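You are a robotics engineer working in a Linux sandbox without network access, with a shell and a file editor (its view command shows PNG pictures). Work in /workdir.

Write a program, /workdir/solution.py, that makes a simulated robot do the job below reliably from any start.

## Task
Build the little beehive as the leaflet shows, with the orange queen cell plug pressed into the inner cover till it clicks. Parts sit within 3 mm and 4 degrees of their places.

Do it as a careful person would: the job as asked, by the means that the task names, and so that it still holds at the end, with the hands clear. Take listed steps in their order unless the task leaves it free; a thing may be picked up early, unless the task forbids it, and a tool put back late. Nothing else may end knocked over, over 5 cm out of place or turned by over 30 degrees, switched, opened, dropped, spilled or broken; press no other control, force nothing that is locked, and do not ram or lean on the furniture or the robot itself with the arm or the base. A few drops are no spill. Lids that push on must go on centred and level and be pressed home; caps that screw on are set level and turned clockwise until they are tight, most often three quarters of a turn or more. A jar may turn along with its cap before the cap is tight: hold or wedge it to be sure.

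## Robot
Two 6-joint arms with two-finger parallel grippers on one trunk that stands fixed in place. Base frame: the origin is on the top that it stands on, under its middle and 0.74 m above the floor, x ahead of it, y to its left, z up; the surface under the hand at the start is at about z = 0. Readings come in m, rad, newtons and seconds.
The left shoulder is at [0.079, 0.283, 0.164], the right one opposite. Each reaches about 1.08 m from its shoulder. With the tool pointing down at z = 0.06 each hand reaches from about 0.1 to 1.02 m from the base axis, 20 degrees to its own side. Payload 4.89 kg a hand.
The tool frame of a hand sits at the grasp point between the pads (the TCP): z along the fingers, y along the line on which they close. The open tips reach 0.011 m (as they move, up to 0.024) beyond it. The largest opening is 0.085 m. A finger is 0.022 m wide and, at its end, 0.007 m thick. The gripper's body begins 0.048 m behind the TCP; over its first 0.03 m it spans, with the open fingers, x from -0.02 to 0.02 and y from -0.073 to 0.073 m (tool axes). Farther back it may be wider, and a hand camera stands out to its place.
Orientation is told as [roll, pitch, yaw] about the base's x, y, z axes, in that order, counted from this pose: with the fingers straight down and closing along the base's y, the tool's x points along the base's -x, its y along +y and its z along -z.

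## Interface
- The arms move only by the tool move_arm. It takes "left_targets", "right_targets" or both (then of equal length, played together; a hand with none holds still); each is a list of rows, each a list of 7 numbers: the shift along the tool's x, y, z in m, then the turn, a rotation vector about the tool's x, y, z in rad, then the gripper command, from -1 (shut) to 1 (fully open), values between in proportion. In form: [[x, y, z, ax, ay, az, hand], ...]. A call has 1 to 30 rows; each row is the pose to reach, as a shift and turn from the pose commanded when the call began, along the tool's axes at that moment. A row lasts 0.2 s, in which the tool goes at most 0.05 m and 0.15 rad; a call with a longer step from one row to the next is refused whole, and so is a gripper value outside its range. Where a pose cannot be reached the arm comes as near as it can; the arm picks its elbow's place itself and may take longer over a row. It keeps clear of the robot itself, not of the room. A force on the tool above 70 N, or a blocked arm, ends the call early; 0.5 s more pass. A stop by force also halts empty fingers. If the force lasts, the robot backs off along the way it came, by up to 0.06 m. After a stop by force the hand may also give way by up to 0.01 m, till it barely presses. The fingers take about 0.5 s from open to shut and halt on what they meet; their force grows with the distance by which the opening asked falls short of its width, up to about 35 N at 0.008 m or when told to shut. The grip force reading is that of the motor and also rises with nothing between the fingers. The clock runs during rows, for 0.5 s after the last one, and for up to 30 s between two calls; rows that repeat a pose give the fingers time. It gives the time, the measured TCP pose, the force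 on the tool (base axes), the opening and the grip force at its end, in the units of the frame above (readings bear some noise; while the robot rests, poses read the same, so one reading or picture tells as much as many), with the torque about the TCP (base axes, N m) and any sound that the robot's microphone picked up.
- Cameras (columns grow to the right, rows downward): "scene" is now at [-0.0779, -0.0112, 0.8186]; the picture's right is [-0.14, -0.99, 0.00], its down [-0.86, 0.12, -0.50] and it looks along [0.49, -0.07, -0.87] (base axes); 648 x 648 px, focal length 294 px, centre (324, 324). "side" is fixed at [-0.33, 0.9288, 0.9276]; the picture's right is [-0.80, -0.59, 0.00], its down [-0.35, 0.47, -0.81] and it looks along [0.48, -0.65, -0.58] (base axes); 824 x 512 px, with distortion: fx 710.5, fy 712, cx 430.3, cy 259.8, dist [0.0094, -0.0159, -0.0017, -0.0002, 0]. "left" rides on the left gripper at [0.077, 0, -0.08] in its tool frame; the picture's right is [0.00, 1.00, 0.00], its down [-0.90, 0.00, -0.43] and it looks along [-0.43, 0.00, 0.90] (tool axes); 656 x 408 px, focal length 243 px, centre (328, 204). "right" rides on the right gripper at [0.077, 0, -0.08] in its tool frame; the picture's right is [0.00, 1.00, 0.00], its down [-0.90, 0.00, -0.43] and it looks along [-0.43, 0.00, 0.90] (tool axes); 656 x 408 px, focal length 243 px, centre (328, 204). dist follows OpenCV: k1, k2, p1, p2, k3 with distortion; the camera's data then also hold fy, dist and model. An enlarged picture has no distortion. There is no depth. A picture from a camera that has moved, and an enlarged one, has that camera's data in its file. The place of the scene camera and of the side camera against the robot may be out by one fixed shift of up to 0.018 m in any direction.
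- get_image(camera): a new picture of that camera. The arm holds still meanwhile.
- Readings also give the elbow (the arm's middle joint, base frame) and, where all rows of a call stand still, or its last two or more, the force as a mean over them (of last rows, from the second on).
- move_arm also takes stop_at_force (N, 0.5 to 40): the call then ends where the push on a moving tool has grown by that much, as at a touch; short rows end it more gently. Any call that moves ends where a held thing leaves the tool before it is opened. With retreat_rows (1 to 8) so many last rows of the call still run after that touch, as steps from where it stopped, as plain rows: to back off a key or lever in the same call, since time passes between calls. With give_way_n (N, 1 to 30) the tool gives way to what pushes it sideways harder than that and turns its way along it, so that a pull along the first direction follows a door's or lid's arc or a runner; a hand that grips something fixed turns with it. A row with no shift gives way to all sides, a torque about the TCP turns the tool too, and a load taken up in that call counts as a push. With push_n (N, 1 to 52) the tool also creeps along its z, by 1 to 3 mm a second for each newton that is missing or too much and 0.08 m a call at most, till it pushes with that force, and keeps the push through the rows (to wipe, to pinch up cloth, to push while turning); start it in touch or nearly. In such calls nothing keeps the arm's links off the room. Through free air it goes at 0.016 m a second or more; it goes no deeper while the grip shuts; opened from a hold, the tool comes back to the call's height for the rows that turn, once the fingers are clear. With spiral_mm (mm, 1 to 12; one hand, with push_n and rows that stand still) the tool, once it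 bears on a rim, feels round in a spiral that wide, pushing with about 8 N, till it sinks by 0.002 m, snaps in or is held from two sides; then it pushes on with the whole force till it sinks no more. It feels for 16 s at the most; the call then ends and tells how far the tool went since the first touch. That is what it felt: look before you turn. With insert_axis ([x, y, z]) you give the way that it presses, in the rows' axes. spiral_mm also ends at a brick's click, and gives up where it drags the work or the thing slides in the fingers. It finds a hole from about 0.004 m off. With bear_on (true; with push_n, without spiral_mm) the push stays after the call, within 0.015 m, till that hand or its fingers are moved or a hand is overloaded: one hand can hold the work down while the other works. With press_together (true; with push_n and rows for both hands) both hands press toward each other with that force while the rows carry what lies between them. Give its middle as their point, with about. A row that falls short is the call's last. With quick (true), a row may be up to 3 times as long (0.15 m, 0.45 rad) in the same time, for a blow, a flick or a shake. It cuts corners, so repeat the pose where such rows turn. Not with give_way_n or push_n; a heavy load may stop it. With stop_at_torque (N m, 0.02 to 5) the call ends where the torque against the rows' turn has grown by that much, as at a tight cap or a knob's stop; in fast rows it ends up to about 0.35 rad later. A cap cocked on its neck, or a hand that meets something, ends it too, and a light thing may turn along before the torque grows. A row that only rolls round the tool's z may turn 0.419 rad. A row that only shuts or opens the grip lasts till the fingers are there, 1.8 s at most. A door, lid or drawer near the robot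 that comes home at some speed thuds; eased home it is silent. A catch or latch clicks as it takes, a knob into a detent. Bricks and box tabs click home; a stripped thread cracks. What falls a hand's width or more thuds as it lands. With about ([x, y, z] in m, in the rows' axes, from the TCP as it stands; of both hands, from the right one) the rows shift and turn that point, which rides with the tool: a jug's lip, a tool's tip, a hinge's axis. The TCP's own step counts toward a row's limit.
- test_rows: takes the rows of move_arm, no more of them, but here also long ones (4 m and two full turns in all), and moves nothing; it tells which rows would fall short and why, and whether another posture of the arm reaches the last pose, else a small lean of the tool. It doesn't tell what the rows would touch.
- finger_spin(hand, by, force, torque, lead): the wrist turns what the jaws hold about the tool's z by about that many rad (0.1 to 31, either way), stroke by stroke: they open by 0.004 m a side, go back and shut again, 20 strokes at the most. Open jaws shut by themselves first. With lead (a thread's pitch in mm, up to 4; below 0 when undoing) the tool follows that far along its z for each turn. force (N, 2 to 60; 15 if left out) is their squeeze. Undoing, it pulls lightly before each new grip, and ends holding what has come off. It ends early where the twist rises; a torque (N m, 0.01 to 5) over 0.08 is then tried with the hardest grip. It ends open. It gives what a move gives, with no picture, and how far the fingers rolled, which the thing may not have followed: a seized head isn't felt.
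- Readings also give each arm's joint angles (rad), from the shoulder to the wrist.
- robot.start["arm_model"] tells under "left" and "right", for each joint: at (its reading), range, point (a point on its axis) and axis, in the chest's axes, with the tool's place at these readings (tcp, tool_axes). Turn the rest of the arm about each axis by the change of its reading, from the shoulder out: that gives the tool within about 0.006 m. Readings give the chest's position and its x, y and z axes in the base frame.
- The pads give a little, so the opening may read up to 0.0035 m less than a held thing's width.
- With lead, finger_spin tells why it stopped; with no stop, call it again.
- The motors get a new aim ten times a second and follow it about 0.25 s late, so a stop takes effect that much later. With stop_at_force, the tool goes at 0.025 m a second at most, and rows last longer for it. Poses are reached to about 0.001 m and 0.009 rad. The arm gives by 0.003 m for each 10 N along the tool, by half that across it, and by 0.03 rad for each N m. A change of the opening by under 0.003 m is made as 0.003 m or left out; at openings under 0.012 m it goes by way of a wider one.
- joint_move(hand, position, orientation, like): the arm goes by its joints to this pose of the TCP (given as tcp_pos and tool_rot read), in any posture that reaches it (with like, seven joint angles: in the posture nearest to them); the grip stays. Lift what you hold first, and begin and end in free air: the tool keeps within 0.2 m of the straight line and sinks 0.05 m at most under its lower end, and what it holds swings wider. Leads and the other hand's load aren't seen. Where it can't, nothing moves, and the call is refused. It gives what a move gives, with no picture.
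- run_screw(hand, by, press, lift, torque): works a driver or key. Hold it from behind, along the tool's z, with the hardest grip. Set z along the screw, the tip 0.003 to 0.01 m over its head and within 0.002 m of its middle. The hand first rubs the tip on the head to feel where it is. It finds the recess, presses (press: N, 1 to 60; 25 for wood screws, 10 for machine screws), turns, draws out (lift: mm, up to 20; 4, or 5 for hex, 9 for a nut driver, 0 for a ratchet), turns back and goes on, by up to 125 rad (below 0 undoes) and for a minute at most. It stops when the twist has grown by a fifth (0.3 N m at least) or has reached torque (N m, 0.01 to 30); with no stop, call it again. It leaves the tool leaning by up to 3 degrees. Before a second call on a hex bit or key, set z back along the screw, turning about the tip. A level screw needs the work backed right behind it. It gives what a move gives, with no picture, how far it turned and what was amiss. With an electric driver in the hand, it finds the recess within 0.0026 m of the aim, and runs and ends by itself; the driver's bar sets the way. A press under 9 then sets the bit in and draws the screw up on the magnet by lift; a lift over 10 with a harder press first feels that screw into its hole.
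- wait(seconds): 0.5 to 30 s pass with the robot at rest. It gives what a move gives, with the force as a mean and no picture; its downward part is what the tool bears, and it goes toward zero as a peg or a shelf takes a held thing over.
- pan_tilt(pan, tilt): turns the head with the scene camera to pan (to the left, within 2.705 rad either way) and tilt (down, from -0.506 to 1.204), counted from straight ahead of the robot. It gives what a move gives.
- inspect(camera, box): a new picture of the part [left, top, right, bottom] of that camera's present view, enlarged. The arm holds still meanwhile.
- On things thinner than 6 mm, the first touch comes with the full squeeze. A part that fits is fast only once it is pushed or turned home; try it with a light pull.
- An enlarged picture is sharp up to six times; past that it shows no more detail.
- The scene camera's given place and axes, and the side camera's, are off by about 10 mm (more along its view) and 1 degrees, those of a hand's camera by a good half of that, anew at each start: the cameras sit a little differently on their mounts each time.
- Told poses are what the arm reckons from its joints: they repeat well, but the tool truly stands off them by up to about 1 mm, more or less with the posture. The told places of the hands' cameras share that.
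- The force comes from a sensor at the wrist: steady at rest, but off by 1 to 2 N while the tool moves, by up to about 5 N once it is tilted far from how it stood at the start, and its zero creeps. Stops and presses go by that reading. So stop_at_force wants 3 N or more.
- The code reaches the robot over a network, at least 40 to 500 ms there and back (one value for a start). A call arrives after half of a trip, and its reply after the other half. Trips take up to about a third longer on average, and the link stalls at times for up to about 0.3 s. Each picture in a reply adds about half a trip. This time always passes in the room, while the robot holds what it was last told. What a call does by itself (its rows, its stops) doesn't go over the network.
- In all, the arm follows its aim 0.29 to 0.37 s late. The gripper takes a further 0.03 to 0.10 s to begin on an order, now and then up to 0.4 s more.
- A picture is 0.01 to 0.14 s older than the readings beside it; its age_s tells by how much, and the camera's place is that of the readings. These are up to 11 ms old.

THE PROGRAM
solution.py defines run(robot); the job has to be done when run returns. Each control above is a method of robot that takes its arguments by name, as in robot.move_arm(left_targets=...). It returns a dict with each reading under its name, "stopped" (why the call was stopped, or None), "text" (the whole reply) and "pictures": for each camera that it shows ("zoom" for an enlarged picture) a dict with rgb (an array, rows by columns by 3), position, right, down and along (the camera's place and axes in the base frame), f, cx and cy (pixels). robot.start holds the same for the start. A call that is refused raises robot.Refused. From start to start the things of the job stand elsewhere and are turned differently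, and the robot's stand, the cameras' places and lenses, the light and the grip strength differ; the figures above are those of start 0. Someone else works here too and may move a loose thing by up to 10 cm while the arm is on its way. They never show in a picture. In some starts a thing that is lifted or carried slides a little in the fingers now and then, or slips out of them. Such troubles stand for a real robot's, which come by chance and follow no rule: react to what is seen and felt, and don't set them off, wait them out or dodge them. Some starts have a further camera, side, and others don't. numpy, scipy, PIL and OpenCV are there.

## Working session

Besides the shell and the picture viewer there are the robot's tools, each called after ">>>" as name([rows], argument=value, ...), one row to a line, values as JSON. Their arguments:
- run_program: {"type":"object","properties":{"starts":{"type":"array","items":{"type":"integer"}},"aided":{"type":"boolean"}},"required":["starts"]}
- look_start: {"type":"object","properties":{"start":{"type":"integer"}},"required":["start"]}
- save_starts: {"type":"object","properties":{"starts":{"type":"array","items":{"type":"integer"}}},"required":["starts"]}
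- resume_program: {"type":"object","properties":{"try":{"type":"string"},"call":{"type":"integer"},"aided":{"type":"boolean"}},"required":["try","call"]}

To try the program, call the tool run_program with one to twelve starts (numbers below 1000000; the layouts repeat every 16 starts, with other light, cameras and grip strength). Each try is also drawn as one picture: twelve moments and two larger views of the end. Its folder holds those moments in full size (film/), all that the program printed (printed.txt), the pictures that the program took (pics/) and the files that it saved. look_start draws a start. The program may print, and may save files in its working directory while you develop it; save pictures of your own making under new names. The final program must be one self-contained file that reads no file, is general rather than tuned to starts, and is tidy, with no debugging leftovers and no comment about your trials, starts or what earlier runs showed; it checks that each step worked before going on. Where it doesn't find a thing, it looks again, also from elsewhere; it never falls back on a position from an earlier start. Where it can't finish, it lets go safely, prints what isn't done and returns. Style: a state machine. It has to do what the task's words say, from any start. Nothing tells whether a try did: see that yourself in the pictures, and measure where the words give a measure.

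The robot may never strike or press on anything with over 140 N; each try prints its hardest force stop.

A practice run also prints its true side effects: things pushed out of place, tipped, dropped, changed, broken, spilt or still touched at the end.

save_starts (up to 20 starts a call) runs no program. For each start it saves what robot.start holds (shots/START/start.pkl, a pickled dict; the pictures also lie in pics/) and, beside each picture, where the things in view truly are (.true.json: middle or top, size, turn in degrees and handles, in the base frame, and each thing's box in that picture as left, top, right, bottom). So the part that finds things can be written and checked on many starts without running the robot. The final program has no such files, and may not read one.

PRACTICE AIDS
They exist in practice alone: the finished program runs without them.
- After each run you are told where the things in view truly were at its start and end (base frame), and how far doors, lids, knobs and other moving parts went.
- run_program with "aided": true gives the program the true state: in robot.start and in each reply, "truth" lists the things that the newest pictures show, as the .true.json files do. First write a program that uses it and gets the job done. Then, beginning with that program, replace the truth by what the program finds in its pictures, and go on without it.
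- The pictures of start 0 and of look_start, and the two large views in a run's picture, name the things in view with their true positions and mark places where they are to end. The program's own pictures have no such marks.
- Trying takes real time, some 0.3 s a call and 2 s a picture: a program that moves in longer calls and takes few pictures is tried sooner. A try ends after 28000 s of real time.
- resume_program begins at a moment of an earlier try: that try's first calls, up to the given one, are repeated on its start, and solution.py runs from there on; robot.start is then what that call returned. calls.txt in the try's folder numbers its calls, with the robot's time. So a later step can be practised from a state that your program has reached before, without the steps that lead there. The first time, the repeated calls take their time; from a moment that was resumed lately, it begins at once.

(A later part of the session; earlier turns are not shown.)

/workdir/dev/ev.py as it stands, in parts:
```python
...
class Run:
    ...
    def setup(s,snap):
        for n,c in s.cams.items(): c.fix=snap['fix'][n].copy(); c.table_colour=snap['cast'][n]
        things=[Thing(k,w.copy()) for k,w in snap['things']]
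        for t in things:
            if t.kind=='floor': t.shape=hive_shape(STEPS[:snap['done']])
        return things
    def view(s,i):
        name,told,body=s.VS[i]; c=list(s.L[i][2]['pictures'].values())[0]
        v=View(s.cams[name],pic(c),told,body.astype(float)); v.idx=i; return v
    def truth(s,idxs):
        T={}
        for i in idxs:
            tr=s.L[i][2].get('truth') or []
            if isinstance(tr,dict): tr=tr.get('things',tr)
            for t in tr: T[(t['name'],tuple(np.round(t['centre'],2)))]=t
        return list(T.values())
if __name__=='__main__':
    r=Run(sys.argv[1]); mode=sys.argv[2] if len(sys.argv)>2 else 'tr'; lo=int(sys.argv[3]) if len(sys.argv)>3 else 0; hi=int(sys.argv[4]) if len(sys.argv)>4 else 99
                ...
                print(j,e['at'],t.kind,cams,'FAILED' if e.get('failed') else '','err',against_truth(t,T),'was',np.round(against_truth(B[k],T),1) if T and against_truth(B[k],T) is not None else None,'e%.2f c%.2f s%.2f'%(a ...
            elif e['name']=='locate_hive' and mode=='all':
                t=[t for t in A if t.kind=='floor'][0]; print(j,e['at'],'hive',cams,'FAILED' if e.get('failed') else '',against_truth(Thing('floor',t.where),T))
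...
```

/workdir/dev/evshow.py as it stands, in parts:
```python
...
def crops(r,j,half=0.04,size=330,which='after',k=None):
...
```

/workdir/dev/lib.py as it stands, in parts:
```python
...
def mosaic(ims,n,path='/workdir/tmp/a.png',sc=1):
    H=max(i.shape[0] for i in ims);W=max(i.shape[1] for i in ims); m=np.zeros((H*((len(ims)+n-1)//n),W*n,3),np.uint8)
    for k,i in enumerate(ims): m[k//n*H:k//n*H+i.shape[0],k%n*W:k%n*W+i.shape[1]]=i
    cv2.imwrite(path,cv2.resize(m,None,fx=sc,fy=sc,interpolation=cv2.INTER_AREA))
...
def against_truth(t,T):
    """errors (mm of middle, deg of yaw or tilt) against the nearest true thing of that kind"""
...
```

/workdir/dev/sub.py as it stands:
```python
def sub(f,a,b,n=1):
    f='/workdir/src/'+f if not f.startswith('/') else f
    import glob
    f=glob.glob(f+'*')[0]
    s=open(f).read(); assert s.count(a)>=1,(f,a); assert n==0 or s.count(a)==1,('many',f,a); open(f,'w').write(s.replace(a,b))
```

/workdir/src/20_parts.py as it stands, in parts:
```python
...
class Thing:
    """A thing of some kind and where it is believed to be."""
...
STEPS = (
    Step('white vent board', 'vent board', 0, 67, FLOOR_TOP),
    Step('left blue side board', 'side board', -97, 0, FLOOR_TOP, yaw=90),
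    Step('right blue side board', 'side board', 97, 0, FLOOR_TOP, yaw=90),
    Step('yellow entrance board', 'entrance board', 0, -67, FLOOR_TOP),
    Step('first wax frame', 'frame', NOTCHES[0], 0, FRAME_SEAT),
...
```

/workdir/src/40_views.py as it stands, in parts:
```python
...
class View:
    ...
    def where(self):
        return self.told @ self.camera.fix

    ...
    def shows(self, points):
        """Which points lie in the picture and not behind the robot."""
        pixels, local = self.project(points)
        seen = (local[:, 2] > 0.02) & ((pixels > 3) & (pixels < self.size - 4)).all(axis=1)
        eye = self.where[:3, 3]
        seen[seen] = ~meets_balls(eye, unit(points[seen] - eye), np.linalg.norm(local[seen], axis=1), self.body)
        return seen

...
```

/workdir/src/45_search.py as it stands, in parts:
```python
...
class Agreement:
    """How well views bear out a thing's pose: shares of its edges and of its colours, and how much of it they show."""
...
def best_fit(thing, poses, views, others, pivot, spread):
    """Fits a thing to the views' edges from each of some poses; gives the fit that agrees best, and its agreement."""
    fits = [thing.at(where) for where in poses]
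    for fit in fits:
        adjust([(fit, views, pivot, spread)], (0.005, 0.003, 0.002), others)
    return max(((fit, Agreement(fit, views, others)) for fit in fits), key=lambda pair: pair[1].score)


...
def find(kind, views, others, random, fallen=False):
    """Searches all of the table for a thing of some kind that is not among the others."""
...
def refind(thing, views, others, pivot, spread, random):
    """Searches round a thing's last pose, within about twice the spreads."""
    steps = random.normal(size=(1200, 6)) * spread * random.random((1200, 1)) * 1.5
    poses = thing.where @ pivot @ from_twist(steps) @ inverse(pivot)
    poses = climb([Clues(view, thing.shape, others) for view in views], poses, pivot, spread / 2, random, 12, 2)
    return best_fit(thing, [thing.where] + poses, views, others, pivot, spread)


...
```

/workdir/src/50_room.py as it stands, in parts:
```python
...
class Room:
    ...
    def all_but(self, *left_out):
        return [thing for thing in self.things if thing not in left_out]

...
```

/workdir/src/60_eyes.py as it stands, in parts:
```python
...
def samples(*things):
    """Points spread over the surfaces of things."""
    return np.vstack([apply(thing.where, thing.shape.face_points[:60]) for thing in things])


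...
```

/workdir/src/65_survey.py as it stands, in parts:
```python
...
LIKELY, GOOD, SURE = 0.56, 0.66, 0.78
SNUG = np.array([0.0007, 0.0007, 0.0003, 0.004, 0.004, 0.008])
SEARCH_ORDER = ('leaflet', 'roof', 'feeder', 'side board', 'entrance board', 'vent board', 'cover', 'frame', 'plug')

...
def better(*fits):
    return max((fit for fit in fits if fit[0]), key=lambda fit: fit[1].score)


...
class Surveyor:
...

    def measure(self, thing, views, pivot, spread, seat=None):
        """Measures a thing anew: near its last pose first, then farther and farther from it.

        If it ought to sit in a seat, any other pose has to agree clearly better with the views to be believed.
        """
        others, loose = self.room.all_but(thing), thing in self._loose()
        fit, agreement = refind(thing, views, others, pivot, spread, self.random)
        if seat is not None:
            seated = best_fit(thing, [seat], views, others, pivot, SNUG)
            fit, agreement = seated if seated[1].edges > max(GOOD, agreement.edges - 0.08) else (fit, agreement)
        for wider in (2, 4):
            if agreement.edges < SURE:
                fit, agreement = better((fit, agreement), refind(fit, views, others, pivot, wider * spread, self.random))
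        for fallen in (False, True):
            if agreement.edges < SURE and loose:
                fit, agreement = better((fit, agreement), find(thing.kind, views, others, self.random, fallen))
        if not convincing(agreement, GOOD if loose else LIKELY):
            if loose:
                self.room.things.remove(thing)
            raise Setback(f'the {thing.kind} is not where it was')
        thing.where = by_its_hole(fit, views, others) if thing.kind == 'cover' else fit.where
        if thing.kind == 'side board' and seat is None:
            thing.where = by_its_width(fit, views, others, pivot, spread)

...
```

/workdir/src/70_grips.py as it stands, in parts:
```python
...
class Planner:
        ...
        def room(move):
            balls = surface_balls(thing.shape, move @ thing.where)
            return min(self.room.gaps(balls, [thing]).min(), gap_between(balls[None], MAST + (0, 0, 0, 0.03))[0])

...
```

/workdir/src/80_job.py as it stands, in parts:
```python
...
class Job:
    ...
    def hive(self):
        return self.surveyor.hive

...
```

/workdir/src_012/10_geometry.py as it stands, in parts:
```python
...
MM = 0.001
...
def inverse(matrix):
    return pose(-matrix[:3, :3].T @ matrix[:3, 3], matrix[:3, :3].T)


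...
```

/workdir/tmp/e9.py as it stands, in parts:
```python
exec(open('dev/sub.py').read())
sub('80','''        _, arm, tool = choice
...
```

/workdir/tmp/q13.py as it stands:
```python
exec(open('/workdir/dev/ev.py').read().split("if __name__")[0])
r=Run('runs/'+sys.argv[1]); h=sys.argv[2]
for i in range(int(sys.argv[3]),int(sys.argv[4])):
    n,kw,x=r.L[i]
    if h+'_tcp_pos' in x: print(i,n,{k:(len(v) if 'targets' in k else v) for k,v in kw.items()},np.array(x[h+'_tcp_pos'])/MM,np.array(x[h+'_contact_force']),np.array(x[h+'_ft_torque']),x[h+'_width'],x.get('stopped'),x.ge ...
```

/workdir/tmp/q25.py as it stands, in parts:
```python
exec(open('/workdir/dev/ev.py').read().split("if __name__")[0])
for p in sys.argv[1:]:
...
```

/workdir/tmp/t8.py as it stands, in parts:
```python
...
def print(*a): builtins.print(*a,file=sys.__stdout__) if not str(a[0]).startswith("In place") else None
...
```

```bash
cd /workdir; export OMP_NUM_THREADS=1; grep -n "def against_truth" -A28 dev/lib.py; cat src/20_parts.py | sed -n 1,151p
```

```text
50:def against_truth(t,T):
51-    """errors (mm of middle, deg of yaw or tilt) against the nearest true thing of that kind"""
52-    C=[x for x in T if KINDS.get(x['name'])==t.kind]
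53-    if not C: return None
54-    m=t.middle if t.kind!='leaflet' else apply(t.where,[0,0,.1325])
55-    if t.kind=='plug': m=apply(t.where,[0,0,.021])
56-    x=min(C,key=lambda x:np.linalg.norm(np.array(x['centre'])-m)); e=(m-x['centre'])/MM
57-    tilt=math.acos(np.clip(t.where[2,2],-1,1))/DEG; per=360 if t.kind in('floor','cover') else 90 if t.kind=='cell block' else 180
58-    dy=(yaw_of(t.where)/DEG-x['yaw']+per/2)%per-per/2 if x['tilt']<20 else 0
59-    return np.r_[e,dy,tilt-x['tilt']]


# ---------------------------------------------------------------- the kit, in mm
# The hive's frame: origin under the middle of the floor, x to the right and y to the back for
# someone who faces the landing board. Each part's origin lies under its middle.

TABLE, PINE, WHITE, YELLOW, BLUE, GREEN, RED, ORANGE, DARK, OTHER_COLOUR = range(10)
FLOOR_TOP, POST_TOP = 14, 136
BOARD_HEIGHT, NOTCH_FLOOR = 122, 100
NOTCHES = (-60, -20, 20, 60)
FRAME_HEIGHT, BAR_BOTTOM = 100, 88
COVER_TOP, KNOB_TOP, HOLE_X = 12, 28, -40
ROOF_TOP, HANDLE_TOP = 47, 67
PLUG_NECK, PLUG_TOP = 30, 42


def floor_shape():
    pieces = [block(PINE, (-115, 115), (-85, 85), (0, FLOOR_TOP)), block(YELLOW, (-50, 50), (-115, -85), (0, 10))]
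    for sx, sy in itertools.product((-1, 1), repeat=2):
        for xs, ys, bevel_x, bevel_y in (((91, 109), (61, 79), (2, 0), (2, 0)),
                                         ((85, 91), (71.8, 79), (0, 0), (2, 0)),
                                         ((101.8, 109), (55, 61), (2, 0), (0, 0)),
                                         ((85, 92.2), (55, 62.2), (0, 2), (0, 2))):
            pieces.append(block(PINE, np.multiply(xs, sx), np.multiply(ys, sy), (FLOOR_TOP, POST_TOP), bevel_x, bevel_y, 5))
    return Shape(pieces)


def toothed_board_shape(colour, entrance):
    pieces = [block(colour, (-90, 90), (-4, 4), (10 * entrance, NOTCH_FLOOR))]
    pieces += [block(colour, (21 * side, 90 * side), (-4, 4), (0, 10)) for side in (-1, 1) if entrance]
    limits = [-90] + [x + side * 12 for x in NOTCHES for side in (-1, 1)] + [90]
    for left, right in zip(limits[::2], limits[1::2]):
        bevels = (3 * (left > -90), 3 * (right < 90))
        pieces.append(block(colour, (left, right), (-4, 4), (NOTCH_FLOOR, BOARD_HEIGHT), bevels, bevel_z=6))
    return Shape(pieces)


def frame_shape():
    return Shape([block(PINE, (-11, 11), (-71, 71), (BAR_BOTTOM, FRAME_HEIGHT)),
                  block(PINE, (-8, 8), (-60.5, 60.5), (0, 8)),
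                  block(YELLOW, (-4, 4), (-54.5, 54.5), (8, BAR_BOTTOM))]
                 + [block(PINE, (-8, 8), (54.5 * side, 60.5 * side), (8, BAR_BOTTOM)) for side in (-1, 1)])


def feeder_shape():
    return Shape([block(GREEN, (-11, 11), (-71, 71), (BAR_BOTTOM, FRAME_HEIGHT)),
                  block(GREEN, (-15, 15), (-60, 60), (0, 76))]
                 + [block(GREEN, (-6, 6), (50 * side, 57 * side), (76, BAR_BOTTOM)) for side in (-1, 1)])


def cover_shape():
    return Shape([block(PINE, (-83.5, 83.5), (-61.5, 61.5), (0, 6)),
                  block(PINE, (-109, 109), (-79, 79), (6, COVER_TOP)),
                  round_piece(OTHER_COLOUR, ((11, COVER_TOP), (11, KNOB_TOP - 2), (9, KNOB_TOP))),
                  round_piece(OTHER_COLOUR, ((6.5, COVER_TOP), (6.5, COVER_TOP + 0.25)), HOLE_X)])


def roof_shape():
    pieces = [block(RED, (-113, 113), (-83, 83), (40, ROOF_TOP)), block(OTHER_COLOUR, (-34.5, 34.5), (-7.5, 7.5), (ROOF_TOP, HANDLE_TOP))]
    for side in (-1, 1):
        pieces.append(block(RED, (-118, 118), (83 * side, 88 * side), (0, ROOF_TOP), (-3, -3), (0, -2.5), ROOF_TOP))
        pieces.append(block(RED, (113 * side, 118 * side), (-83, 83), (0, ROOF_TOP), (0, -3), (0, 0), ROOF_TOP))
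    return Shape(pieces)


def plug_shape():
    return Shape([round_piece(ORANGE, ((11, PLUG_NECK), (11, PLUG_TOP - 1), (10, PLUG_TOP))),
                  round_piece(ORANGE, ((5.5, 18), (6, 19), (6, PLUG_NECK))),
                  round_piece(OTHER_COLOUR, ((1.5, 0), (4.2, 4), (4.2, 18)))], spacing=1.0)


def leaflet_shape():
    return Shape([Piece(WHITE, [(x, y + back, z) for x in (-210, 210) for y, z in ((-96, 0), (56, 263)) for back in (0, 3)]),
                  Piece(OTHER_COLOUR, [(x, y, z) for x in (-205, 205) for y, z in ((-92, 0), (96, 0), (20, 193))])], spacing=6)


SHAPES = {
    'floor': floor_shape(),
    'vent board': toothed_board_shape(WHITE, entrance=False),
    'side board': Shape([block(BLUE, (-59.5, 59.5), (-4, 4), (0, BOARD_HEIGHT))]),
    'entrance board': toothed_board_shape(YELLOW, entrance=True),
    'frame': frame_shape(),
    'feeder': feeder_shape(),
    'cover': cover_shape(),
    'plug': plug_shape(),
    'roof': roof_shape(),
    'leaflet': leaflet_shape(),
    'cell block': Shape([block(OTHER_COLOUR, (-22, 22), (-22, 22), (0, 34)), round_piece(DARK, ((6.5, 34), (6.5, 34.25)))], spacing=1.5),
    'board rack': Shape([block(OTHER_COLOUR, (-55, 55), (-86, 86), (0, 26))], spacing=20),
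    'frame rack': Shape([block(OTHER_COLOUR, (-66, 66), (-45, 45), (0, 22))], spacing=20),
}
# For each kind: the colour that gives it away, and the height at which it stands when upright.
MARKS = {'floor': (PINE, 0), 'vent board': (WHITE, 8), 'side board': (BLUE, 8), 'entrance board': (YELLOW, 8),
         'frame': (PINE, 8), 'feeder': (GREEN, 0), 'cover': (PINE, 0), 'plug': (ORANGE, 0), 'roof': (RED, 0),
         'leaflet': (WHITE, 0), 'cell block': (DARK, 0)}
ALWAYS_LEVEL = ('floor', 'leaflet', 'cell block')
RACKS = {'board rack': ('vent board', 'side board', 'side board', 'entrance board'), 'frame rack': ('frame',) * 3}
SLOT_PITCH = {'board rack': np.array([0, 0.044, 0]), 'frame rack': np.array([0.046, 0, 0])}


class Thing:
    """A thing of some kind and where it is believed to be."""

    def __init__(self, kind, where, shape=None):
        self.kind, self.where, self.shape = kind, where, shape or SHAPES[kind]

    def at(self, where):
        return Thing(self.kind, where, self.shape)

    @property
    def middle(self):
        return apply(self.where, self.shape.middle)

    @property
    def corners(self):
        return apply(self.where, self.shape.box.corners)

    @property
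    def bottom(self):
        return apply(self.where, self.shape.corners)[:, 2].min()


class Step:
    """A step of the leaflet: a part, its place in the hive, and the turns about its upright that look the same."""

    def __init__(self, name, kind, x, y, z, yaw=0, symmetry=2):
        self.name, self.kind, self.seat = name, kind, shift(x * MM, y * MM, z * MM) @ turn(z=yaw * DEG)
        self.variants = self.seat @ turns(2, np.arange(symmetry) * 2 * math.pi / symmetry)


FRAME_SEAT, COVER_SEAT, ROOF_SEAT = FLOOR_TOP + NOTCH_FLOOR - BAR_BOTTOM, POST_TOP - 6, 120
STEPS = (
    Step('white vent board', 'vent board', 0, 67, FLOOR_TOP),
    Step('left blue side board', 'side board', -97, 0, FLOOR_TOP, yaw=90),
    Step('right blue side board', 'side board', 97, 0, FLOOR_TOP, yaw=90),
    Step('yellow entrance board', 'entrance board', 0, -67, FLOOR_TOP),
    Step('first wax frame', 'frame', NOTCHES[0], 0, FRAME_SEAT),
    Step('second wax frame', 'frame', NOTCHES[1], 0, FRAME_SEAT),
    Step('third wax frame', 'frame', NOTCHES[2], 0, FRAME_SEAT),
    Step('fondant feeder', 'feeder', NOTCHES[3], 0, FRAME_SEAT),
    Step('inner cover', 'cover', 0, 0, COVER_SEAT, symmetry=1),
    Step('queen cell plug', 'plug', HOLE_X, 0, COVER_SEAT + COVER_TOP - PLUG_NECK, symmetry=24),
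    Step('roof', 'roof', 0, 0, ROOF_SEAT),
)


def hive_shape(steps):
    """The floor with the parts of these steps in their places, without those that the cover hides."""
    covered = any(step.kind == 'cover' for step in steps)
    return Shape(SHAPES['floor'].pieces + [piece.placed(step.seat) for step in steps for piece in SHAPES[step.kind].pieces
                                           if not (covered and step.kind in ('frame', 'feeder'))])
```

```bash
cd /workdir; export OMP_NUM_THREADS=1; cat > tmp/q26.py <<'E'
exec(open('/workdir/dev/ev.py').read().split("if __name__")[0])
import time
WOB=np.repeat((0.001,0.004),3)
def pin(hive,V,O,rng):
    out=[]
    for v in V:
        if v.shows(samples(hive)).mean()<0.15 or v.camera.name=='scene' and False: out.append('-'); continue
        a0=Agreement(hive,[v],O)
        seen,a=refind(hive,[v],O,inverse(hive.where)@v.where,WOB,rng)
        d=np.linalg.norm(seen.corners-hive.corners,axis=1).mean()
        out.append('%s %.2f>%.2f %.1f'%(v.camera.name[0],a0.edges,a.edges,d*1e3))
        if a.edges>GOOD: v.told=hive.where@inverse(seen.where)@v.told
    return ' | '.join(out)
def relerr(t,hive,T):
    a,b=against_truth(t,T),against_truth(Thing('floor',hive.where),T)
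    return None if a is None or b is None else np.r_[a[:3]-b[:3],a[3:]]
for p in sys.argv[1:]:
    r=Run(p); rng=np.random.default_rng(0)
    for j,e in enumerate(r.EV):
        if e['name']!='measure' or e.get('failed'): continue
        if e['seat'] is not None: fin=e
        elif j+1<len(r.EV) and r.EV[j+1]['name']=='locate_hive' and r.EV[j+1]['views']==e['views'] and not r.EV[j+1].get('failed'): fin=r.EV[j+1]
        else: continue
        A=r.setup(fin['after']); t=A[e['k']]; hive=[o for o in A if o.kind=='floor'][0]; V=[r.view(i) for i in e['views']]; T=r.truth(e['views'])
        O=[o for o in A if o is not t]
        a0=Agreement(t,V,O); r0=relerr(t,hive,T); t0=time.process_time()
        s=pin(hive,V,[o for o in A if o is not hive],rng); t0=time.process_time()-t0
        f,a=refind(t,V,O,e['pivot'],e['spread'],rng); r1=relerr(f,hive,T)
        print(p[-3:],j,t.kind[:6],'chk' if e['seat'] is not None else 'aln','e%.2f>%.2f'%(a0.edges,a.edges),'d%.1f'%(np.linalg.norm(f.corners-t.corners,axis=1).max()*1e3),np.round(r0,1),np.round(r1,1),s,'%.1fs'%t0,flush=True)
E
(python tmp/q26.py runs/037_start179 runs/037_start177 runs/037_start180 runs/037_start182 > tmp/o1.txt &  python tmp/q26.py runs/037_start176 runs/037_start178 runs/037_start181 runs/037_start183 > tmp/o2.txt; wait); head -30 tmp/o1.txt; head -20 tmp/o2.txt
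```

```text
179 3 vent b aln e0.84>0.85 d0.5 [-1.9 -1.2  1.2 -0.6 -0.2] [-1.8 -1.3  1.3 -0.7 -0.4] s 0.83>0.88 0.7 | l 0.71>0.76 1.6 | r 0.78>0.79 0.2 0.6s
179 6 vent b chk e0.87>0.90 d0.6 [-0.7 -1.5  0.5  0.1  0.2] [-0.4 -1.4  0.2 -0.   0.2] s 0.88>0.91 0.6 | l 0.65>0.80 1.6 | r 0.84>0.86 0.3 0.5s
179 8 side b aln e0.84>0.92 d0.8 [0.6 0.2 0.2 0.2 0.8] [ 0.7 -0.2  0.3  0.1  0.4] s 0.87>0.89 0.4 | l 0.50>0.83 2.7 | r 0.69>0.77 0.7 0.5s
179 11 side b chk e0.87>0.98 d0.8 [ 0.4 -0.3 -0.4  0.5  0.1] [ 0.6 -0.3 -0.5  0.1  0.2] s 0.81>0.88 0.8 | l 0.65>0.88 2.2 | r 0.82>0.83 0.3 0.5s
179 13 side b aln e0.91>0.93 d0.6 [-1.1 -0.9 -0.2 -0.5  0.4] [-1.  -1.   0.3 -0.6  0.3] s 0.86>0.87 0.3 | l 0.64>0.84 2.7 | r 0.70>0.77 1.0 0.5s
179 16 side b chk e0.81>0.95 d0.8 [-1.1  1.3 -1.1 -0.7  2.1] [-1.2  1.6 -0.5 -0.7  2.2] s 0.87>0.88 0.6 | l 0.67>0.89 1.9 | r 0.79>0.83 0.6 0.5s
177 3 vent b aln e0.92>0.87 d1.3 [ 0.4 -0.5 -0.4 -0.5  0.2] [-0.3 -0.7  0.4 -0.8  0.2] s 0.85>0.87 1.4 | l 0.78>0.79 0.8 | r 0.66>0.73 1.4 0.5s
177 6 vent b chk e0.90>0.90 d0.2 [ 0.8  0.2 -0.   0.   0.1] [ 0.7  0.2  0.1 -0.   0.2] s 0.88>0.88 0.2 | l 0.77>0.84 0.6 | r 0.63>0.69 0.7 0.5s
177 8 side b aln e0.91>0.91 d0.3 [ 0.9 -0.3 -0.  -0.1  0.5] [ 0.6 -0.2  0.1 -0.2  0.5] s 0.88>0.89 0.3 | l 0.75>0.78 0.4 | r 0.81>0.84 0.4 0.6s
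177 11 side b chk e0.94>0.97 d2.0 [ 1.2 -0.  -0.3 -0.1  0. ] [ 1.4  0.7 -0.2 -0.1  1.1] s 0.87>0.88 0.2 | l 0.79>0.87 0.7 | r 0.85>0.87 0.7 0.6s
177 13 side b aln e0.92>0.92 d0.6 [ 0.8 -0.6 -0.9 -0.  -0.3] [ 0.8 -0.7 -0.4 -0.1 -0.3] s 0.87>0.87 0.5 | l 0.79>0.80 0.4 | r 0.76>0.79 0.9 0.6s
177 16 side b chk e0.91>0.96 d1.1 [-0.3 -0.5 -0.4 -0.2  0. ] [ 0.1 -0.5  0.5 -0.3  0.3] s 0.83>0.83 0.3 | l 0.86>0.87 0.8 | r 0.86>0.89 1.1 0.6s
177 19 entran aln e0.90>0.90 d0.3 [ 0.4  0.1  0.1 -0.4  0.3] [ 0.4  0.   0.3 -0.4  0.2] s 0.86>0.85 0.2 | l 0.80>0.81 0.3 | r 0.80>0.82 0.4 0.6s
177 22 entran chk e0.92>0.92 d0.3 [ 0.2  0.2 -0.1  0.1  0.1] [0.3 0.1 0.2 0.1 0.1] s 0.88>0.87 0.2 | l 0.84>0.86 0.3 | r 0.83>0.83 0.3 0.6s
177 27 frame aln e0.93>0.92 d0.4 [ 0.3  0.5  0.3 -0.4  0.3] [ 0.3  0.6  0.6 -0.3  0.1] s 0.85>0.84 0.2 | l 0.85>0.86 0.7 | r 0.77>0.77 0.2 0.7s
177 30 frame chk e0.93>0.94 d0.5 [ 0.1  0.4 -0.2 -0.2  0. ] [ 0.1  0.4 -0.1 -0.2  0.3] s 0.84>0.84 0.3 | l 0.83>0.86 0.6 | r 0.81>0.83 0.7 0.7s
177 35 frame aln e0.89>0.89 d0.5 [-0.   0.2  0.2  0.2 -0.2] [ 0.2  0.3  0.4  0.2 -0.2] s 0.84>0.85 0.3 | l 0.84>0.87 0.7 | r 0.81>0.83 0.3 0.8s
177 38 frame chk e0.92>0.92 d0.9 [ 0.6 -0.1 -0.3 -0.3  0. ] [ 1.2 -0.1 -0.2 -0.3  0.2] s 0.84>0.85 0.3 | l 0.87>0.90 0.6 | r 0.83>0.82 0.7 0.8s
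177 42 frame aln e0.89>0.88 d0.4 [ 0.2 -0.6 -0.4 -0.2  0.1] [ 0.1 -0.5 -0.  -0.2  0.2] s 0.84>0.84 2.4 | l 0.85>0.86 0.5 | r 0.75>0.76 0.8 0.8s
177 45 frame chk e0.93>0.94 d0.5 [-0.1 -0.1 -0.3 -0.2  0.1] [ 0.2  0.  -0.2 -0.3  0.3] s 0.86>0.87 0.4 | l 0.90>0.91 0.3 | r 0.83>0.85 0.4 0.9s
177 48 feeder aln e0.83>0.83 d0.6 [-0.2 -0.4  0.6  1.   0.4] [-0.3 -0.4  1.1  1.   0.5] s 0.87>0.88 2.2 | l 0.82>0.86 0.5 | r 0.75>0.75 0.2 0.8s
177 51 feeder chk e0.89>0.90 d1.1 [-0.3 -0.7 -0.4  0.5  0.1] [-0.5 -1.1 -0.1  0.5  0.6] s 0.88>0.89 0.3 | l 0.88>0.90 0.4 | r 0.82>0.83 0.3 0.8s
177 53 cover aln e0.94>0.81 d0.8 [ 0.1 -0.7  0.2  0.1  0.2] [-0.3 -0.6  0.   0.2  0.1] s 0.88>0.88 0.5 | l 0.85>0.96 3.2 | r 0.89>0.89 0.3 0.9s
177 56 cover chk e0.94>0.86 d0.9 [-0.1 -0.4 -0.1  0.3  0.2] [-0.6 -0.3  0.1  0.2  0.4] s 0.85>0.90 0.9 | l 0.80>0.93 0.5 | r 0.83>0.85 0.4 0.8s
177 58 plug aln e0.88>0.87 d0.4 [-0.3  0.1 -0.4  2.8  0.1] [-0.6  0.2 -0.3  2.7  0.4] s 0.82>0.83 0.2 | l 0.83>0.97 0.7 | r 0.77>0.78 0.2 0.7s
177 64 plug aln e0.89>0.87 d0.4 [ 0.2 -0.1  0.5  2.   0.7] [ 0.1 -0.1  0.2  1.7  1.1] s 0.83>0.87 0.5 | l 0.90>0.96 0.8 | r 0.85>0.86 0.3 0.7s
177 67 plug chk e0.87>0.90 d2.1 [ 0.7  0.5 -0.3  3.   0. ] [ 0.5  0.4  0.5 -2.9  0.5] s 0.84>0.88 1.9 | l 0.94>0.97 0.3 | r 0.83>0.83 1.2 0.7s
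177 75 roof aln e0.89>0.85 d0.4 [ 0.1 -1.  -0.6 -0.1 -0.7] [-0.1 -1.1 -0.5 -0.1 -0.7] s 0.76>0.77 0.6 | l 0.77>0.80 0.6 | r 0.00>0.00 0.0 0.9s
177 78 roof chk e0.89>0.79 d0.5 [-0.2 -0.9 -0.4 -0.1  0.3] [-0.2 -1.2 -0.2 -0.   0.4] s 0.74>0.85 1.1 | l 0.86>0.89 0.6 | r 0.00>0.00 0.0 0.8s
180 3 vent b aln e0.83>0.82 d0.6 [-0.3 -0.4 -0.5  0.   0.3] [-0.5 -0.3 -0.1 -0.   0.3] s 0.87>0.88 0.2 | l 0.82>0.82 0.4 | r 0.77>0.77 0.9 0.7s
176 3 vent b aln e0.93>0.92 d0.9 [ 0.3  0.6 -0.1 -0.6  0.5] [ 0.   0.6  0.2 -0.5  0.2] s 0.88>0.88 0.2 | l 0.82>0.84 0.8 | r 0.79>0.81 0.3 0.6s
176 6 vent b chk e0.90>0.90 d0.6 [-0.1  0.3 -0.   0.3  0.1] [-0.2  0.2  0.   0.4  0.3] s 0.89>0.88 0.5 | l 0.83>0.84 0.7 | r 0.80>0.82 0.4 0.6s
176 8 side b aln e0.97>0.96 d0.7 [-0.3  0.8 -0.3  0.5  0.2] [0.1 0.6 0.2 0.4 0.3] s 0.86>0.88 0.3 | l 0.80>0.85 0.7 | r 0.78>0.86 0.9 0.6s
176 11 side b chk e0.96>0.97 d0.8 [-0.6  0.3 -0.1  0.3  0. ] [-0.4  0.2  0.4  0.1  0.1] s 0.85>0.88 0.7 | l 0.78>0.87 0.8 | r 0.80>0.83 0.4 0.6s
176 13 side b aln e0.88>0.86 d0.2 [0.5 0.1 0.3 0.6 0.4] [0.6 0.  0.4 0.6 0.4] s 0.84>0.86 0.5 | l 0.84>0.85 0.4 | r 0.83>0.83 0.2 0.6s
176 16 side b chk e0.96>0.95 d2.3 [-0.2  0.9 -0.2  0.   0. ] [-0.6  2.   0.2 -0.   1.1] s 0.82>0.87 1.0 | l 0.86>0.90 0.5 | r 0.81>0.84 0.5 0.6s
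176 18 entran aln e0.90>0.90 d1.2 [-0.5 -0.4 -0.5  0.3 -0.2] [-0.6 -0.4  0.2  0.5 -0.5] s 0.88>0.89 0.5 | l 0.85>0.89 0.9 | r 0.78>0.79 0.7 0.7s
176 21 entran chk e0.94>0.94 d0.3 [-0.5 -0.3 -0.3  0.3  0.1] [-0.5 -0.4 -0.1  0.3  0.1] s 0.91>0.93 0.4 | l 0.82>0.84 0.4 | r 0.86>0.87 0.5 0.7s
176 26 frame aln e0.91>0.91 d0.9 [-0.5  0.6  0.1  0.1  0.2] [-0.6  0.2  0.1 -0.1  0.2] s 0.90>0.91 0.3 | l 0.84>0.84 0.2 | r 0.83>0.83 1.4 0.8s
176 29 frame chk e0.90>0.88 d6.0 [-0.2  0.3  0.1  0.3  0.1] [-1.1 -2.5  0.5  0.3  3.5] s 0.90>0.91 0.3 | l 0.90>0.89 0.7 | r 0.85>0.85 0.3 0.5s
176 31 frame aln e0.91>0.91 d0.4 [-1.1  0.2 -0.2 -0.4  0.1] [-0.9  0.2 -0.  -0.4  0.1] s 0.89>0.89 0.3 | l 0.82>0.82 0.3 | r 0.80>0.81 0.1 0.6s
176 34 frame chk e0.92>0.93 d1.3 [-1.2  0.  -0.1 -0.4  0. ] [-0.6 -0.4 -0.1 -0.4  0.6] s 0.89>0.90 1.0 | l 0.90>0.90 0.3 | r 0.88>0.88 0.1 0.5s
176 36 frame aln e0.89>0.88 d0.5 [-0.4 -0.  -0.2  0.2  0.3] [-0.5 -0.   0.2  0.2  0.4] s 0.89>0.91 0.3 | l 0.83>0.84 0.4 | r 0.74>0.75 0.3 0.7s
176 39 frame chk e0.92>0.92 d0.4 [-0.4  0.2 -0.2  0.4  0.1] [-0.6  0.1 -0.2  0.5  0.2] s 0.88>0.90 2.1 | l 0.90>0.91 0.3 | r 0.87>0.89 0.5 0.6s
176 46 feeder aln e0.83>0.83 d0.2 [-0.4  0.8  0.1 -0.3 -0.5] [-0.3  0.8  0.2 -0.3 -0.4] s 0.91>0.92 0.4 | l 0.85>0.84 0.2 | r 0.81>0.82 0.3 0.8s
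176 49 feeder chk e0.95>0.94 d0.5 [-0.2  0.3 -0.5  0.1  0.1] [-0.   0.4 -0.3 -0.   0.3] s 0.91>0.91 0.2 | l 0.87>0.90 0.5 | r 0.87>0.86 1.2 0.8s
176 51 cover aln e0.92>0.90 d0.2 [-0.5  0.3 -0.3  0.3  0.3] [-0.5  0.2 -0.3  0.4  0.3] s 0.88>0.88 1.0 | l 0.00>0.00 0.0 | r 0.83>0.83 0.6 0.9s
176 54 cover chk e0.95>0.83 d0.5 [ 0.8  0.6 -0.4  0.3  0.1] [ 0.9  0.5 -0.3  0.5  0.1] s 0.79>0.94 1.4 | l 0.00>0.00 0.0 | r 0.86>0.87 0.5 0.9s
176 69 plug aln e0.69>0.68 d0.3 [ -5.1  -2.8  -2.1   0.  -20.1] [ -5.3  -2.9  -2.    0.  -20.3] s 0.91>0.91 0.3 | l 0.83>0.84 0.3 | r 0.88>0.90 1.2 0.7s
176 71 plug aln e0.89>0.89 d0.7 [-0.3 -0.2 -0.2  0.  -1. ] [-0.4 -0.5 -0.1  0.  -0.4] s 0.90>0.90 1.0 | l 0.82>0.83 0.9 | r 0.86>0.88 0.2 0.7s
```

```bash
cd /workdir; python - <<'E'
import re
n=0;hit=[]
for f in ('tmp/o1.txt','tmp/o2.txt'):
    for l in open(f):
        n+=1
        for c,a,b,d in re.findall(r'([slr]) (\d\.\d\d)>(\d\.\d\d) (\d+\.\d)',l):
            if float(a)<0.72 and float(b)-float(a)>0.1: hit.append(l); break
print(n,len(hit)); print(''.join(hit))
E
```

```text
160 6
179 6 vent b chk e0.87>0.90 d0.6 [-0.7 -1.5  0.5  0.1  0.2] [-0.4 -1.4  0.2 -0.   0.2] s 0.88>0.91 0.6 | l 0.65>0.80 1.6 | r 0.84>0.86 0.3 0.5s
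179 8 side b aln e0.84>0.92 d0.8 [0.6 0.2 0.2 0.2 0.8] [ 0.7 -0.2  0.3  0.1  0.4] s 0.87>0.89 0.4 | l 0.50>0.83 2.7 | r 0.69>0.77 0.7 0.5s
179 11 side b chk e0.87>0.98 d0.8 [ 0.4 -0.3 -0.4  0.5  0.1] [ 0.6 -0.3 -0.5  0.1  0.2] s 0.81>0.88 0.8 | l 0.65>0.88 2.2 | r 0.82>0.83 0.3 0.5s
179 13 side b aln e0.91>0.93 d0.6 [-1.1 -0.9 -0.2 -0.5  0.4] [-1.  -1.   0.3 -0.6  0.3] s 0.86>0.87 0.3 | l 0.64>0.84 2.7 | r 0.70>0.77 1.0 0.5s
179 16 side b chk e0.81>0.95 d0.8 [-1.1  1.3 -1.1 -0.7  2.1] [-1.2  1.6 -0.5 -0.7  2.2] s 0.87>0.88 0.6 | l 0.67>0.89 1.9 | r 0.79>0.83 0.6 0.5s
181 33 frame aln e0.91>0.91 d0.9 [-0.4  0.2  0.2  0.1 -0.8] [-0.1  0.4  0.5  0.3 -0.5] s 0.88>0.89 0.2 | l 0.71>0.86 1.5 | r 0.75>0.80 0.9 0.5s
```

```bash
cd /workdir; export OMP_NUM_THREADS=1; cat > tmp/q27.py <<'E'
exec(open('/workdir/dev/ev.py').read().split("if __name__")[0])
import glob
D=collections.defaultdict(list)
for p in sorted(glob.glob('runs/037_*')):
    r=Run(p)
    for n,(a,b) in enumerate(zip(r.TR,r.TR[1:])):
        if a[0]=='grasp' and b[0]=='lift' and not b[5]:
            c=r.L[b[3]]; 
            if c[0]!='move_arm': continue
            hand='left' if 'left_targets' in c[1] else 'right'
            k=hand+'_contact_force'
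            before=[x[2][k] for x in r.L[:a[2]] if k in x[2]][-1]; shut=r.L[a[3]][2][k]
            D[STEPS[a[1]].kind].append((round(c[2][k][2]-before[2],1),round(shut[2]-before[2],1),p[-3:]))
for k,v in D.items(): print(k,sorted(x[0] for x in v)); print('   shut',sorted(x[1] for x in v))
E
python tmp/q27.py; python tmp/q13.py runs/037_start179 right 150 162 | cut -c1-220
```

```text
vent board [-2.1, -2.0, -1.8, -1.7, -1.6, -1.5, -1.4, -1.4, -1.3, -1.3, -1.1, -1.0, -0.9, -0.9, -0.5]
   shut [-0.4, -0.3, -0.1, -0.1, 0.0, 0.0, 0.0, 0.1, 0.2, 0.2, 0.3, 0.3, 0.4, 0.4, 8.0]
side board [-6.6, -2.0, -2.0, -1.8, -1.7, -1.6, -1.6, -1.5, -1.5, -1.4, -1.4, -1.4, -1.4, -1.3, -1.3, -1.2, -1.1, -1.1, -1.1, -1.1, -1.0, -1.0, -0.9, -0.3, -0.1]
   shut [-0.5, -0.5, -0.5, -0.5, -0.4, -0.4, -0.4, -0.3, -0.1, 0.0, 0.1, 0.2, 0.2, 0.2, 0.2, 0.4, 0.4, 0.6, 0.6, 0.6, 0.7, 0.7, 1.0, 1.0, 3.8]
entrance board [-2.1, -1.7, -1.6, -1.5, -1.4, -1.2, -0.9, -0.9, -0.9, -0.6, -0.3]
   shut [-0.2, -0.1, 0.1, 0.2, 0.2, 0.4, 0.4, 0.5, 0.7, 0.8, 2.7]
frame [-2.4, -2.1, -1.8, -1.7, -1.5, -1.4, -1.3, -1.3, -1.3, -1.3, -1.2, -1.2, -1.1, -1.1, -1.1, -1.0, -1.0, -0.9, -0.9, -0.9, -0.9, -0.9, -0.8, -0.8, -0.8, -0.7, -0.7, -0.7, -0.6, -0.6, -0.5, -0.5, -0.5, -0.5, -0.4, -0.4, -0.4, -0.3, -0.1]
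   shut [-0.6, -0.4, -0.3, -0.2, -0.1, 0.1, 0.1, 0.2, 0.3, 0.3, 0.3, 0.3, 0.3, 0.4, 0.4, 0.4, 0.4, 0.5, 0.5, 0.5, 0.5, 0.6, 0.6, 0.6, 0.6, 0.6, 0.7, 0.7, 0.8, 1.0, 1.0, 1.0, 1.1, 1.1, 1.1, 1.3, 1.3, 1.7, 2.9]
feeder [-4.0, -3.3, -3.3, -3.2, -3.2, -3.0, -3.0, -3.0, -2.9, -2.9, -2.7, -2.7, -2.4, -2.1]
   shut [-0.9, -0.2, -0.1, -0.1, 0.1, 0.3, 0.3, 0.4, 0.5, 0.5, 1.0, 1.1, 1.2, 3.3]
cover [-3.4, -2.8, -2.2, -2.1, -2.1, -2.1, -2.1, -2.0, -2.0, -1.8, -1.7, -1.7]
   shut [-0.6, -0.2, -0.2, 0.0, 0.1, 0.2, 0.2, 0.3, 0.4, 0.5, 0.6, 1.0]
plug [-1.0, -0.9, -0.9, -0.8, -0.6, -0.6, -0.3, -0.2, -0.2, -0.1, -0.1, 0.0, 0.1, 0.6]
   shut [-0.5, -0.3, -0.2, -0.1, -0.1, 0.1, 0.1, 0.1, 0.3, 0.3, 0.3, 0.3, 1.0, 1.0]
roof [-4.0, -3.9, -3.8, -3.8, -3.6, -3.6, -3.5, -3.4, -3.4, -3.3, -3.3, -3.2, -3.1, -3.1]
   shut [-0.3, -0.2, -0.2, 0.2, 0.2, 0.3, 0.3, 0.5, 0.5, 0.5, 0.8, 1.2, 1.3, 2.1]Traceback (most recent call last):
  File "/workdir/tmp/q13.py", line 2, in <module>
    r=Run('runs/'+sys.argv[1]); h=sys.argv[2]
  File "<string>", line 5, in __init__
FileNotFoundError: [Errno 2] No such file or directory: 'runs/runs/037_start179/log.pkl'
```

```bash
cd /workdir; export OMP_NUM_THREADS=1; mkdir -p backup/src_037 && cp src/* backup/src_037/; cat > tmp/e1.py <<'E'
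exec(open('dev/sub.py').read())
sub('65','''        fit, agreement = refind(thing, views, others, pivot, spread, self.random)
        if seat is not None:
            seated = best_fit(thing, [seat], views, others, pivot, SNUG)
            fit, agreement = seated if seated[1].edges > max(GOOD, agreement.edges - 0.08) else (fit, agreement)
        for wider in (2, 4):''','''        fit, agreement = refind(thing, views, others, pivot, spread, self.random)
        for wider in (2, 4):''')
sub('65','''                fit, agreement = better((fit, agreement), find(thing.kind, views, others, self.random, fallen))
        if not convincing''','''                fit, agreement = better((fit, agreement), find(thing.kind, views, others, self.random, fallen))
        if seat is not None:
            seated = best_fit(thing, [seat], views, others, pivot, SNUG)
            fit, agreement = seated if seated[1].edges > max(GOOD, agreement.edges - 0.08) else (fit, agreement)
        if not convincing''')
sub('65','''    def measure(self, thing, views, pivot, spread, seat=None):''','''    def square_with_hive(self, view):
        """Re-aims a view that shows the hive plainly but beside its place, as an arm is not told its posture exactly."""
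        others = self.room.all_but(self.hive)
        before = Agreement(self.hive, [view], others)
        if before.shown > 1 and before.edges < 0.72:
            seen, after = refind(self.hive, [view], others, inverse(self.hive.where) @ view.where, POSTURE_DOUBT, self.random)
            if after.edges > max(0.72, before.edges + 0.1):
                view.told = self.hive.where @ inverse(seen.where) @ view.told

    def measure(self, thing, views, pivot, spread, seat=None):''')
sub('65','''SEARCH_ORDER =''','''POSTURE_DOUBT = np.repeat((0.001, 0.004), 3)
SEARCH_ORDER =''')
E
python tmp/e1.py; python dev/ev.py runs/037_start176 tr 9 9 | cut -c1-3000; python dev/ev.py runs/037_start176 all 9 9 | grep -v "roof\|leaflet\|cell block\|hive" | cut -c1-150
```

```text
[9] choose:365 choose:365<plug right cost 1.5 flaw 0.5 w 22> reach:365 grasp:371 lift:375 carry:376<!! the plug has slipped out of the right hand> recover:378(2.2s) choose:389 recover:397(2.2s) choose:408 recover:415(2.3s) choose:426 recover:433(2.1s) choose:444 recover:451(2.2s) choose:462 recover:469(1.9s) choose:478<plug right cost 6.7 flaw 4.6 w 22> reach:478 grasp:486 lift:490 carry:491 align:492(1.6s) align:497 carry:501 offer:501(2.0s) take_over:512(1.7s)<plug left cost 9.1 flaw 5.5 w 10> reach:512 grasp:518<!! the fingers did not close on the queen cell plug> recover:524 carry:531 offer:531(2.3s) take_over:538(1.8s)<plug left cost 8.6 flaw 5.0 w 10> reach:538 grasp:544<!! the fingers did not close on the queen cell plug> give_up:550
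55 370 plug sr  err [ 0.32 -0.1  -0.36  0.   -1.46] was [-0.3 -0.5  0.3  0.   4.4] e0.93 c0.94 s2.26
57 388 stock sslr cpu 1.3 7
     plug [  13.04   -3.24  -17.85    0.   -104.53] e0.69 c0.40 s3.55
59 407 stock sslr cpu 1.2 7
     plug [  16.45   -3.5   -21.94    0.   -105.15] e0.73 c0.49 s2.53
61 425 stock sslr cpu 1.3 7
     plug [  9.    -1.43 -18.46   0.   -91.59] e0.62 c0.34 s3.71
63 443 stock sslr cpu 1.2 7
     plug [  12.75   -4.26  -19.98    0.   -109.49] e0.68 c0.37 s3.55
65 461 stock sslr cpu 1.3 7
     plug [-15.3    2.27  -3.13   0.   -83.48] e0.59 c0.34 s3.09
67 477 stock sslr cpu 1.1 7
     plug [-0.31  2.64 -1.37  0.   -0.42] e0.61 c0.88 s1.60
68 485 plug sr  err [-0.91  0.28  0.48  0.   -0.31] was [-0.3  2.6 -1.4  0.  -0.4] e0.94 c0.93 s1.81
69 495 plug slr  err [ -4.63  -3.13  -2.09   0.   -20.15] was [ -7.   -2.1   0.2   0.  -27.9] e0.69 c0.39 s3.47
71 500 plug slr  err [ 0.23 -0.53 -0.18  0.   -1.05] was [ -4.4  -3.4  -2.1   0.  -22. ] e0.89 c0.44 s3.31
73 511 plug slr  err [ 0.06 -0.59  0.41  0.    0.51] was [-0.1 -0.6  0.2  0.   1.1] e0.92 c0.85 s4.10
74 517 plug slr  err [-0.04 -0.37  0.42  0.    0.24] was [ 0.1 -0.4  0.4  0.   0.5] e0.93 c0.84 s4.34
76 530 stock ssl cpu 0.1 7
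     plug [-0.38 -0.21  0.22  0.    1.33] e0.82 c0.77 s1.29
77 537 plug slr  err [ 0.08 -0.09 -0.41  0.    0.05] was [ 0.1 -0.5  0.3  0.   1. ] e0.91 c0.82 s4.01
78 543 plug slr  err [ 0.04 -0.36 -0.13  0.   -0.13] was [-0.   0.  -0.4  0.   0. ] e0.92 c0.77 s3.88
```

```bash
cd /workdir; export OMP_NUM_THREADS=1; cat > tmp/q28.py <<'E'
exec(open('/workdir/dev/evshow.py').read().split("if __name__=='__main__':\n    r=Run(sys.argv[1]); half")[0])
r=Run(sys.argv[1]); j=int(sys.argv[2]); e=r.EV[j]
k=[i for i,(kind,w) in enumerate(e['after']['things']) if kind==sys.argv[3]][0]
print(e['after']['things'][k][1].round(3)); print([t for t in r.truth(e['views']) if KINDS.get(t['name'])==sys.argv[3]])
ims=crops(r,j,float(sys.argv[4])*MM,330,k=k); mosaic(ims[0]+ims[1],len(ims[0]))
E
python tmp/q28.py runs/037_start176 57 plug 55; python tmp/q13.py 037_start176 left 517 525 | cut -c1-200
```

```text
[[-0.06 -0.31 -0.95  0.52]
 [ 0.66 -0.73  0.2  -0.13]
 [-0.75 -0.61  0.25 -0.  ]
 [ 0.    0.    0.    1.  ]]
[{'name': 'queen cell plug', 'centre': [0.489, -0.125, 0.021], 'size': [0.022, 0.022, 0.042], 'yaw': 144.0, 'tilt': 180, 'foot_top_z': [0.0, 0.042]}]
518 move_arm {'left_targets': 1} [328.9 -10.9 485.4] [-0.8 -1.6 -0.2] [ 0.05 -0.06  0.13] 0.0281 None None
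519 move_arm {'left_targets': 3} [341.3 -31.  459.2] [-1.3 -1.6  0.4] [ 0.09 -0.07  0.18] 0.0281 None None
520 move_arm {'left_targets': 9, 'stop_at_force': 6} [355.1 -48.9 433.2] [-0.7 -1.5  0.3] [ 0.07 -0.02  0.11] 0.0281 None None
521 move_arm {'left_targets': 2} [355.1 -48.9 433.5] [-0.8 -1.4  1.2] [0.05 0.   0.06] 0.0126 None None
522 move_arm {'left_targets': 2} [355.  -48.9 433.5] [-0.7 -1.6  0.5] [0.08 0.   0.12] 0.0274 None None
523 move_arm {'left_targets': 6} [328.2 -11.1 485.4] [-0.7 -1.9 -0.2] [ 0.07 -0.06  0.13] 0.0274 None None
524 move_arm {'left_targets': 9} [345.4 256.7 455.1] [ 0.2 -0.1 -0.1] [ 0.01 -0.01 -0.01] 0.0851 None None
```

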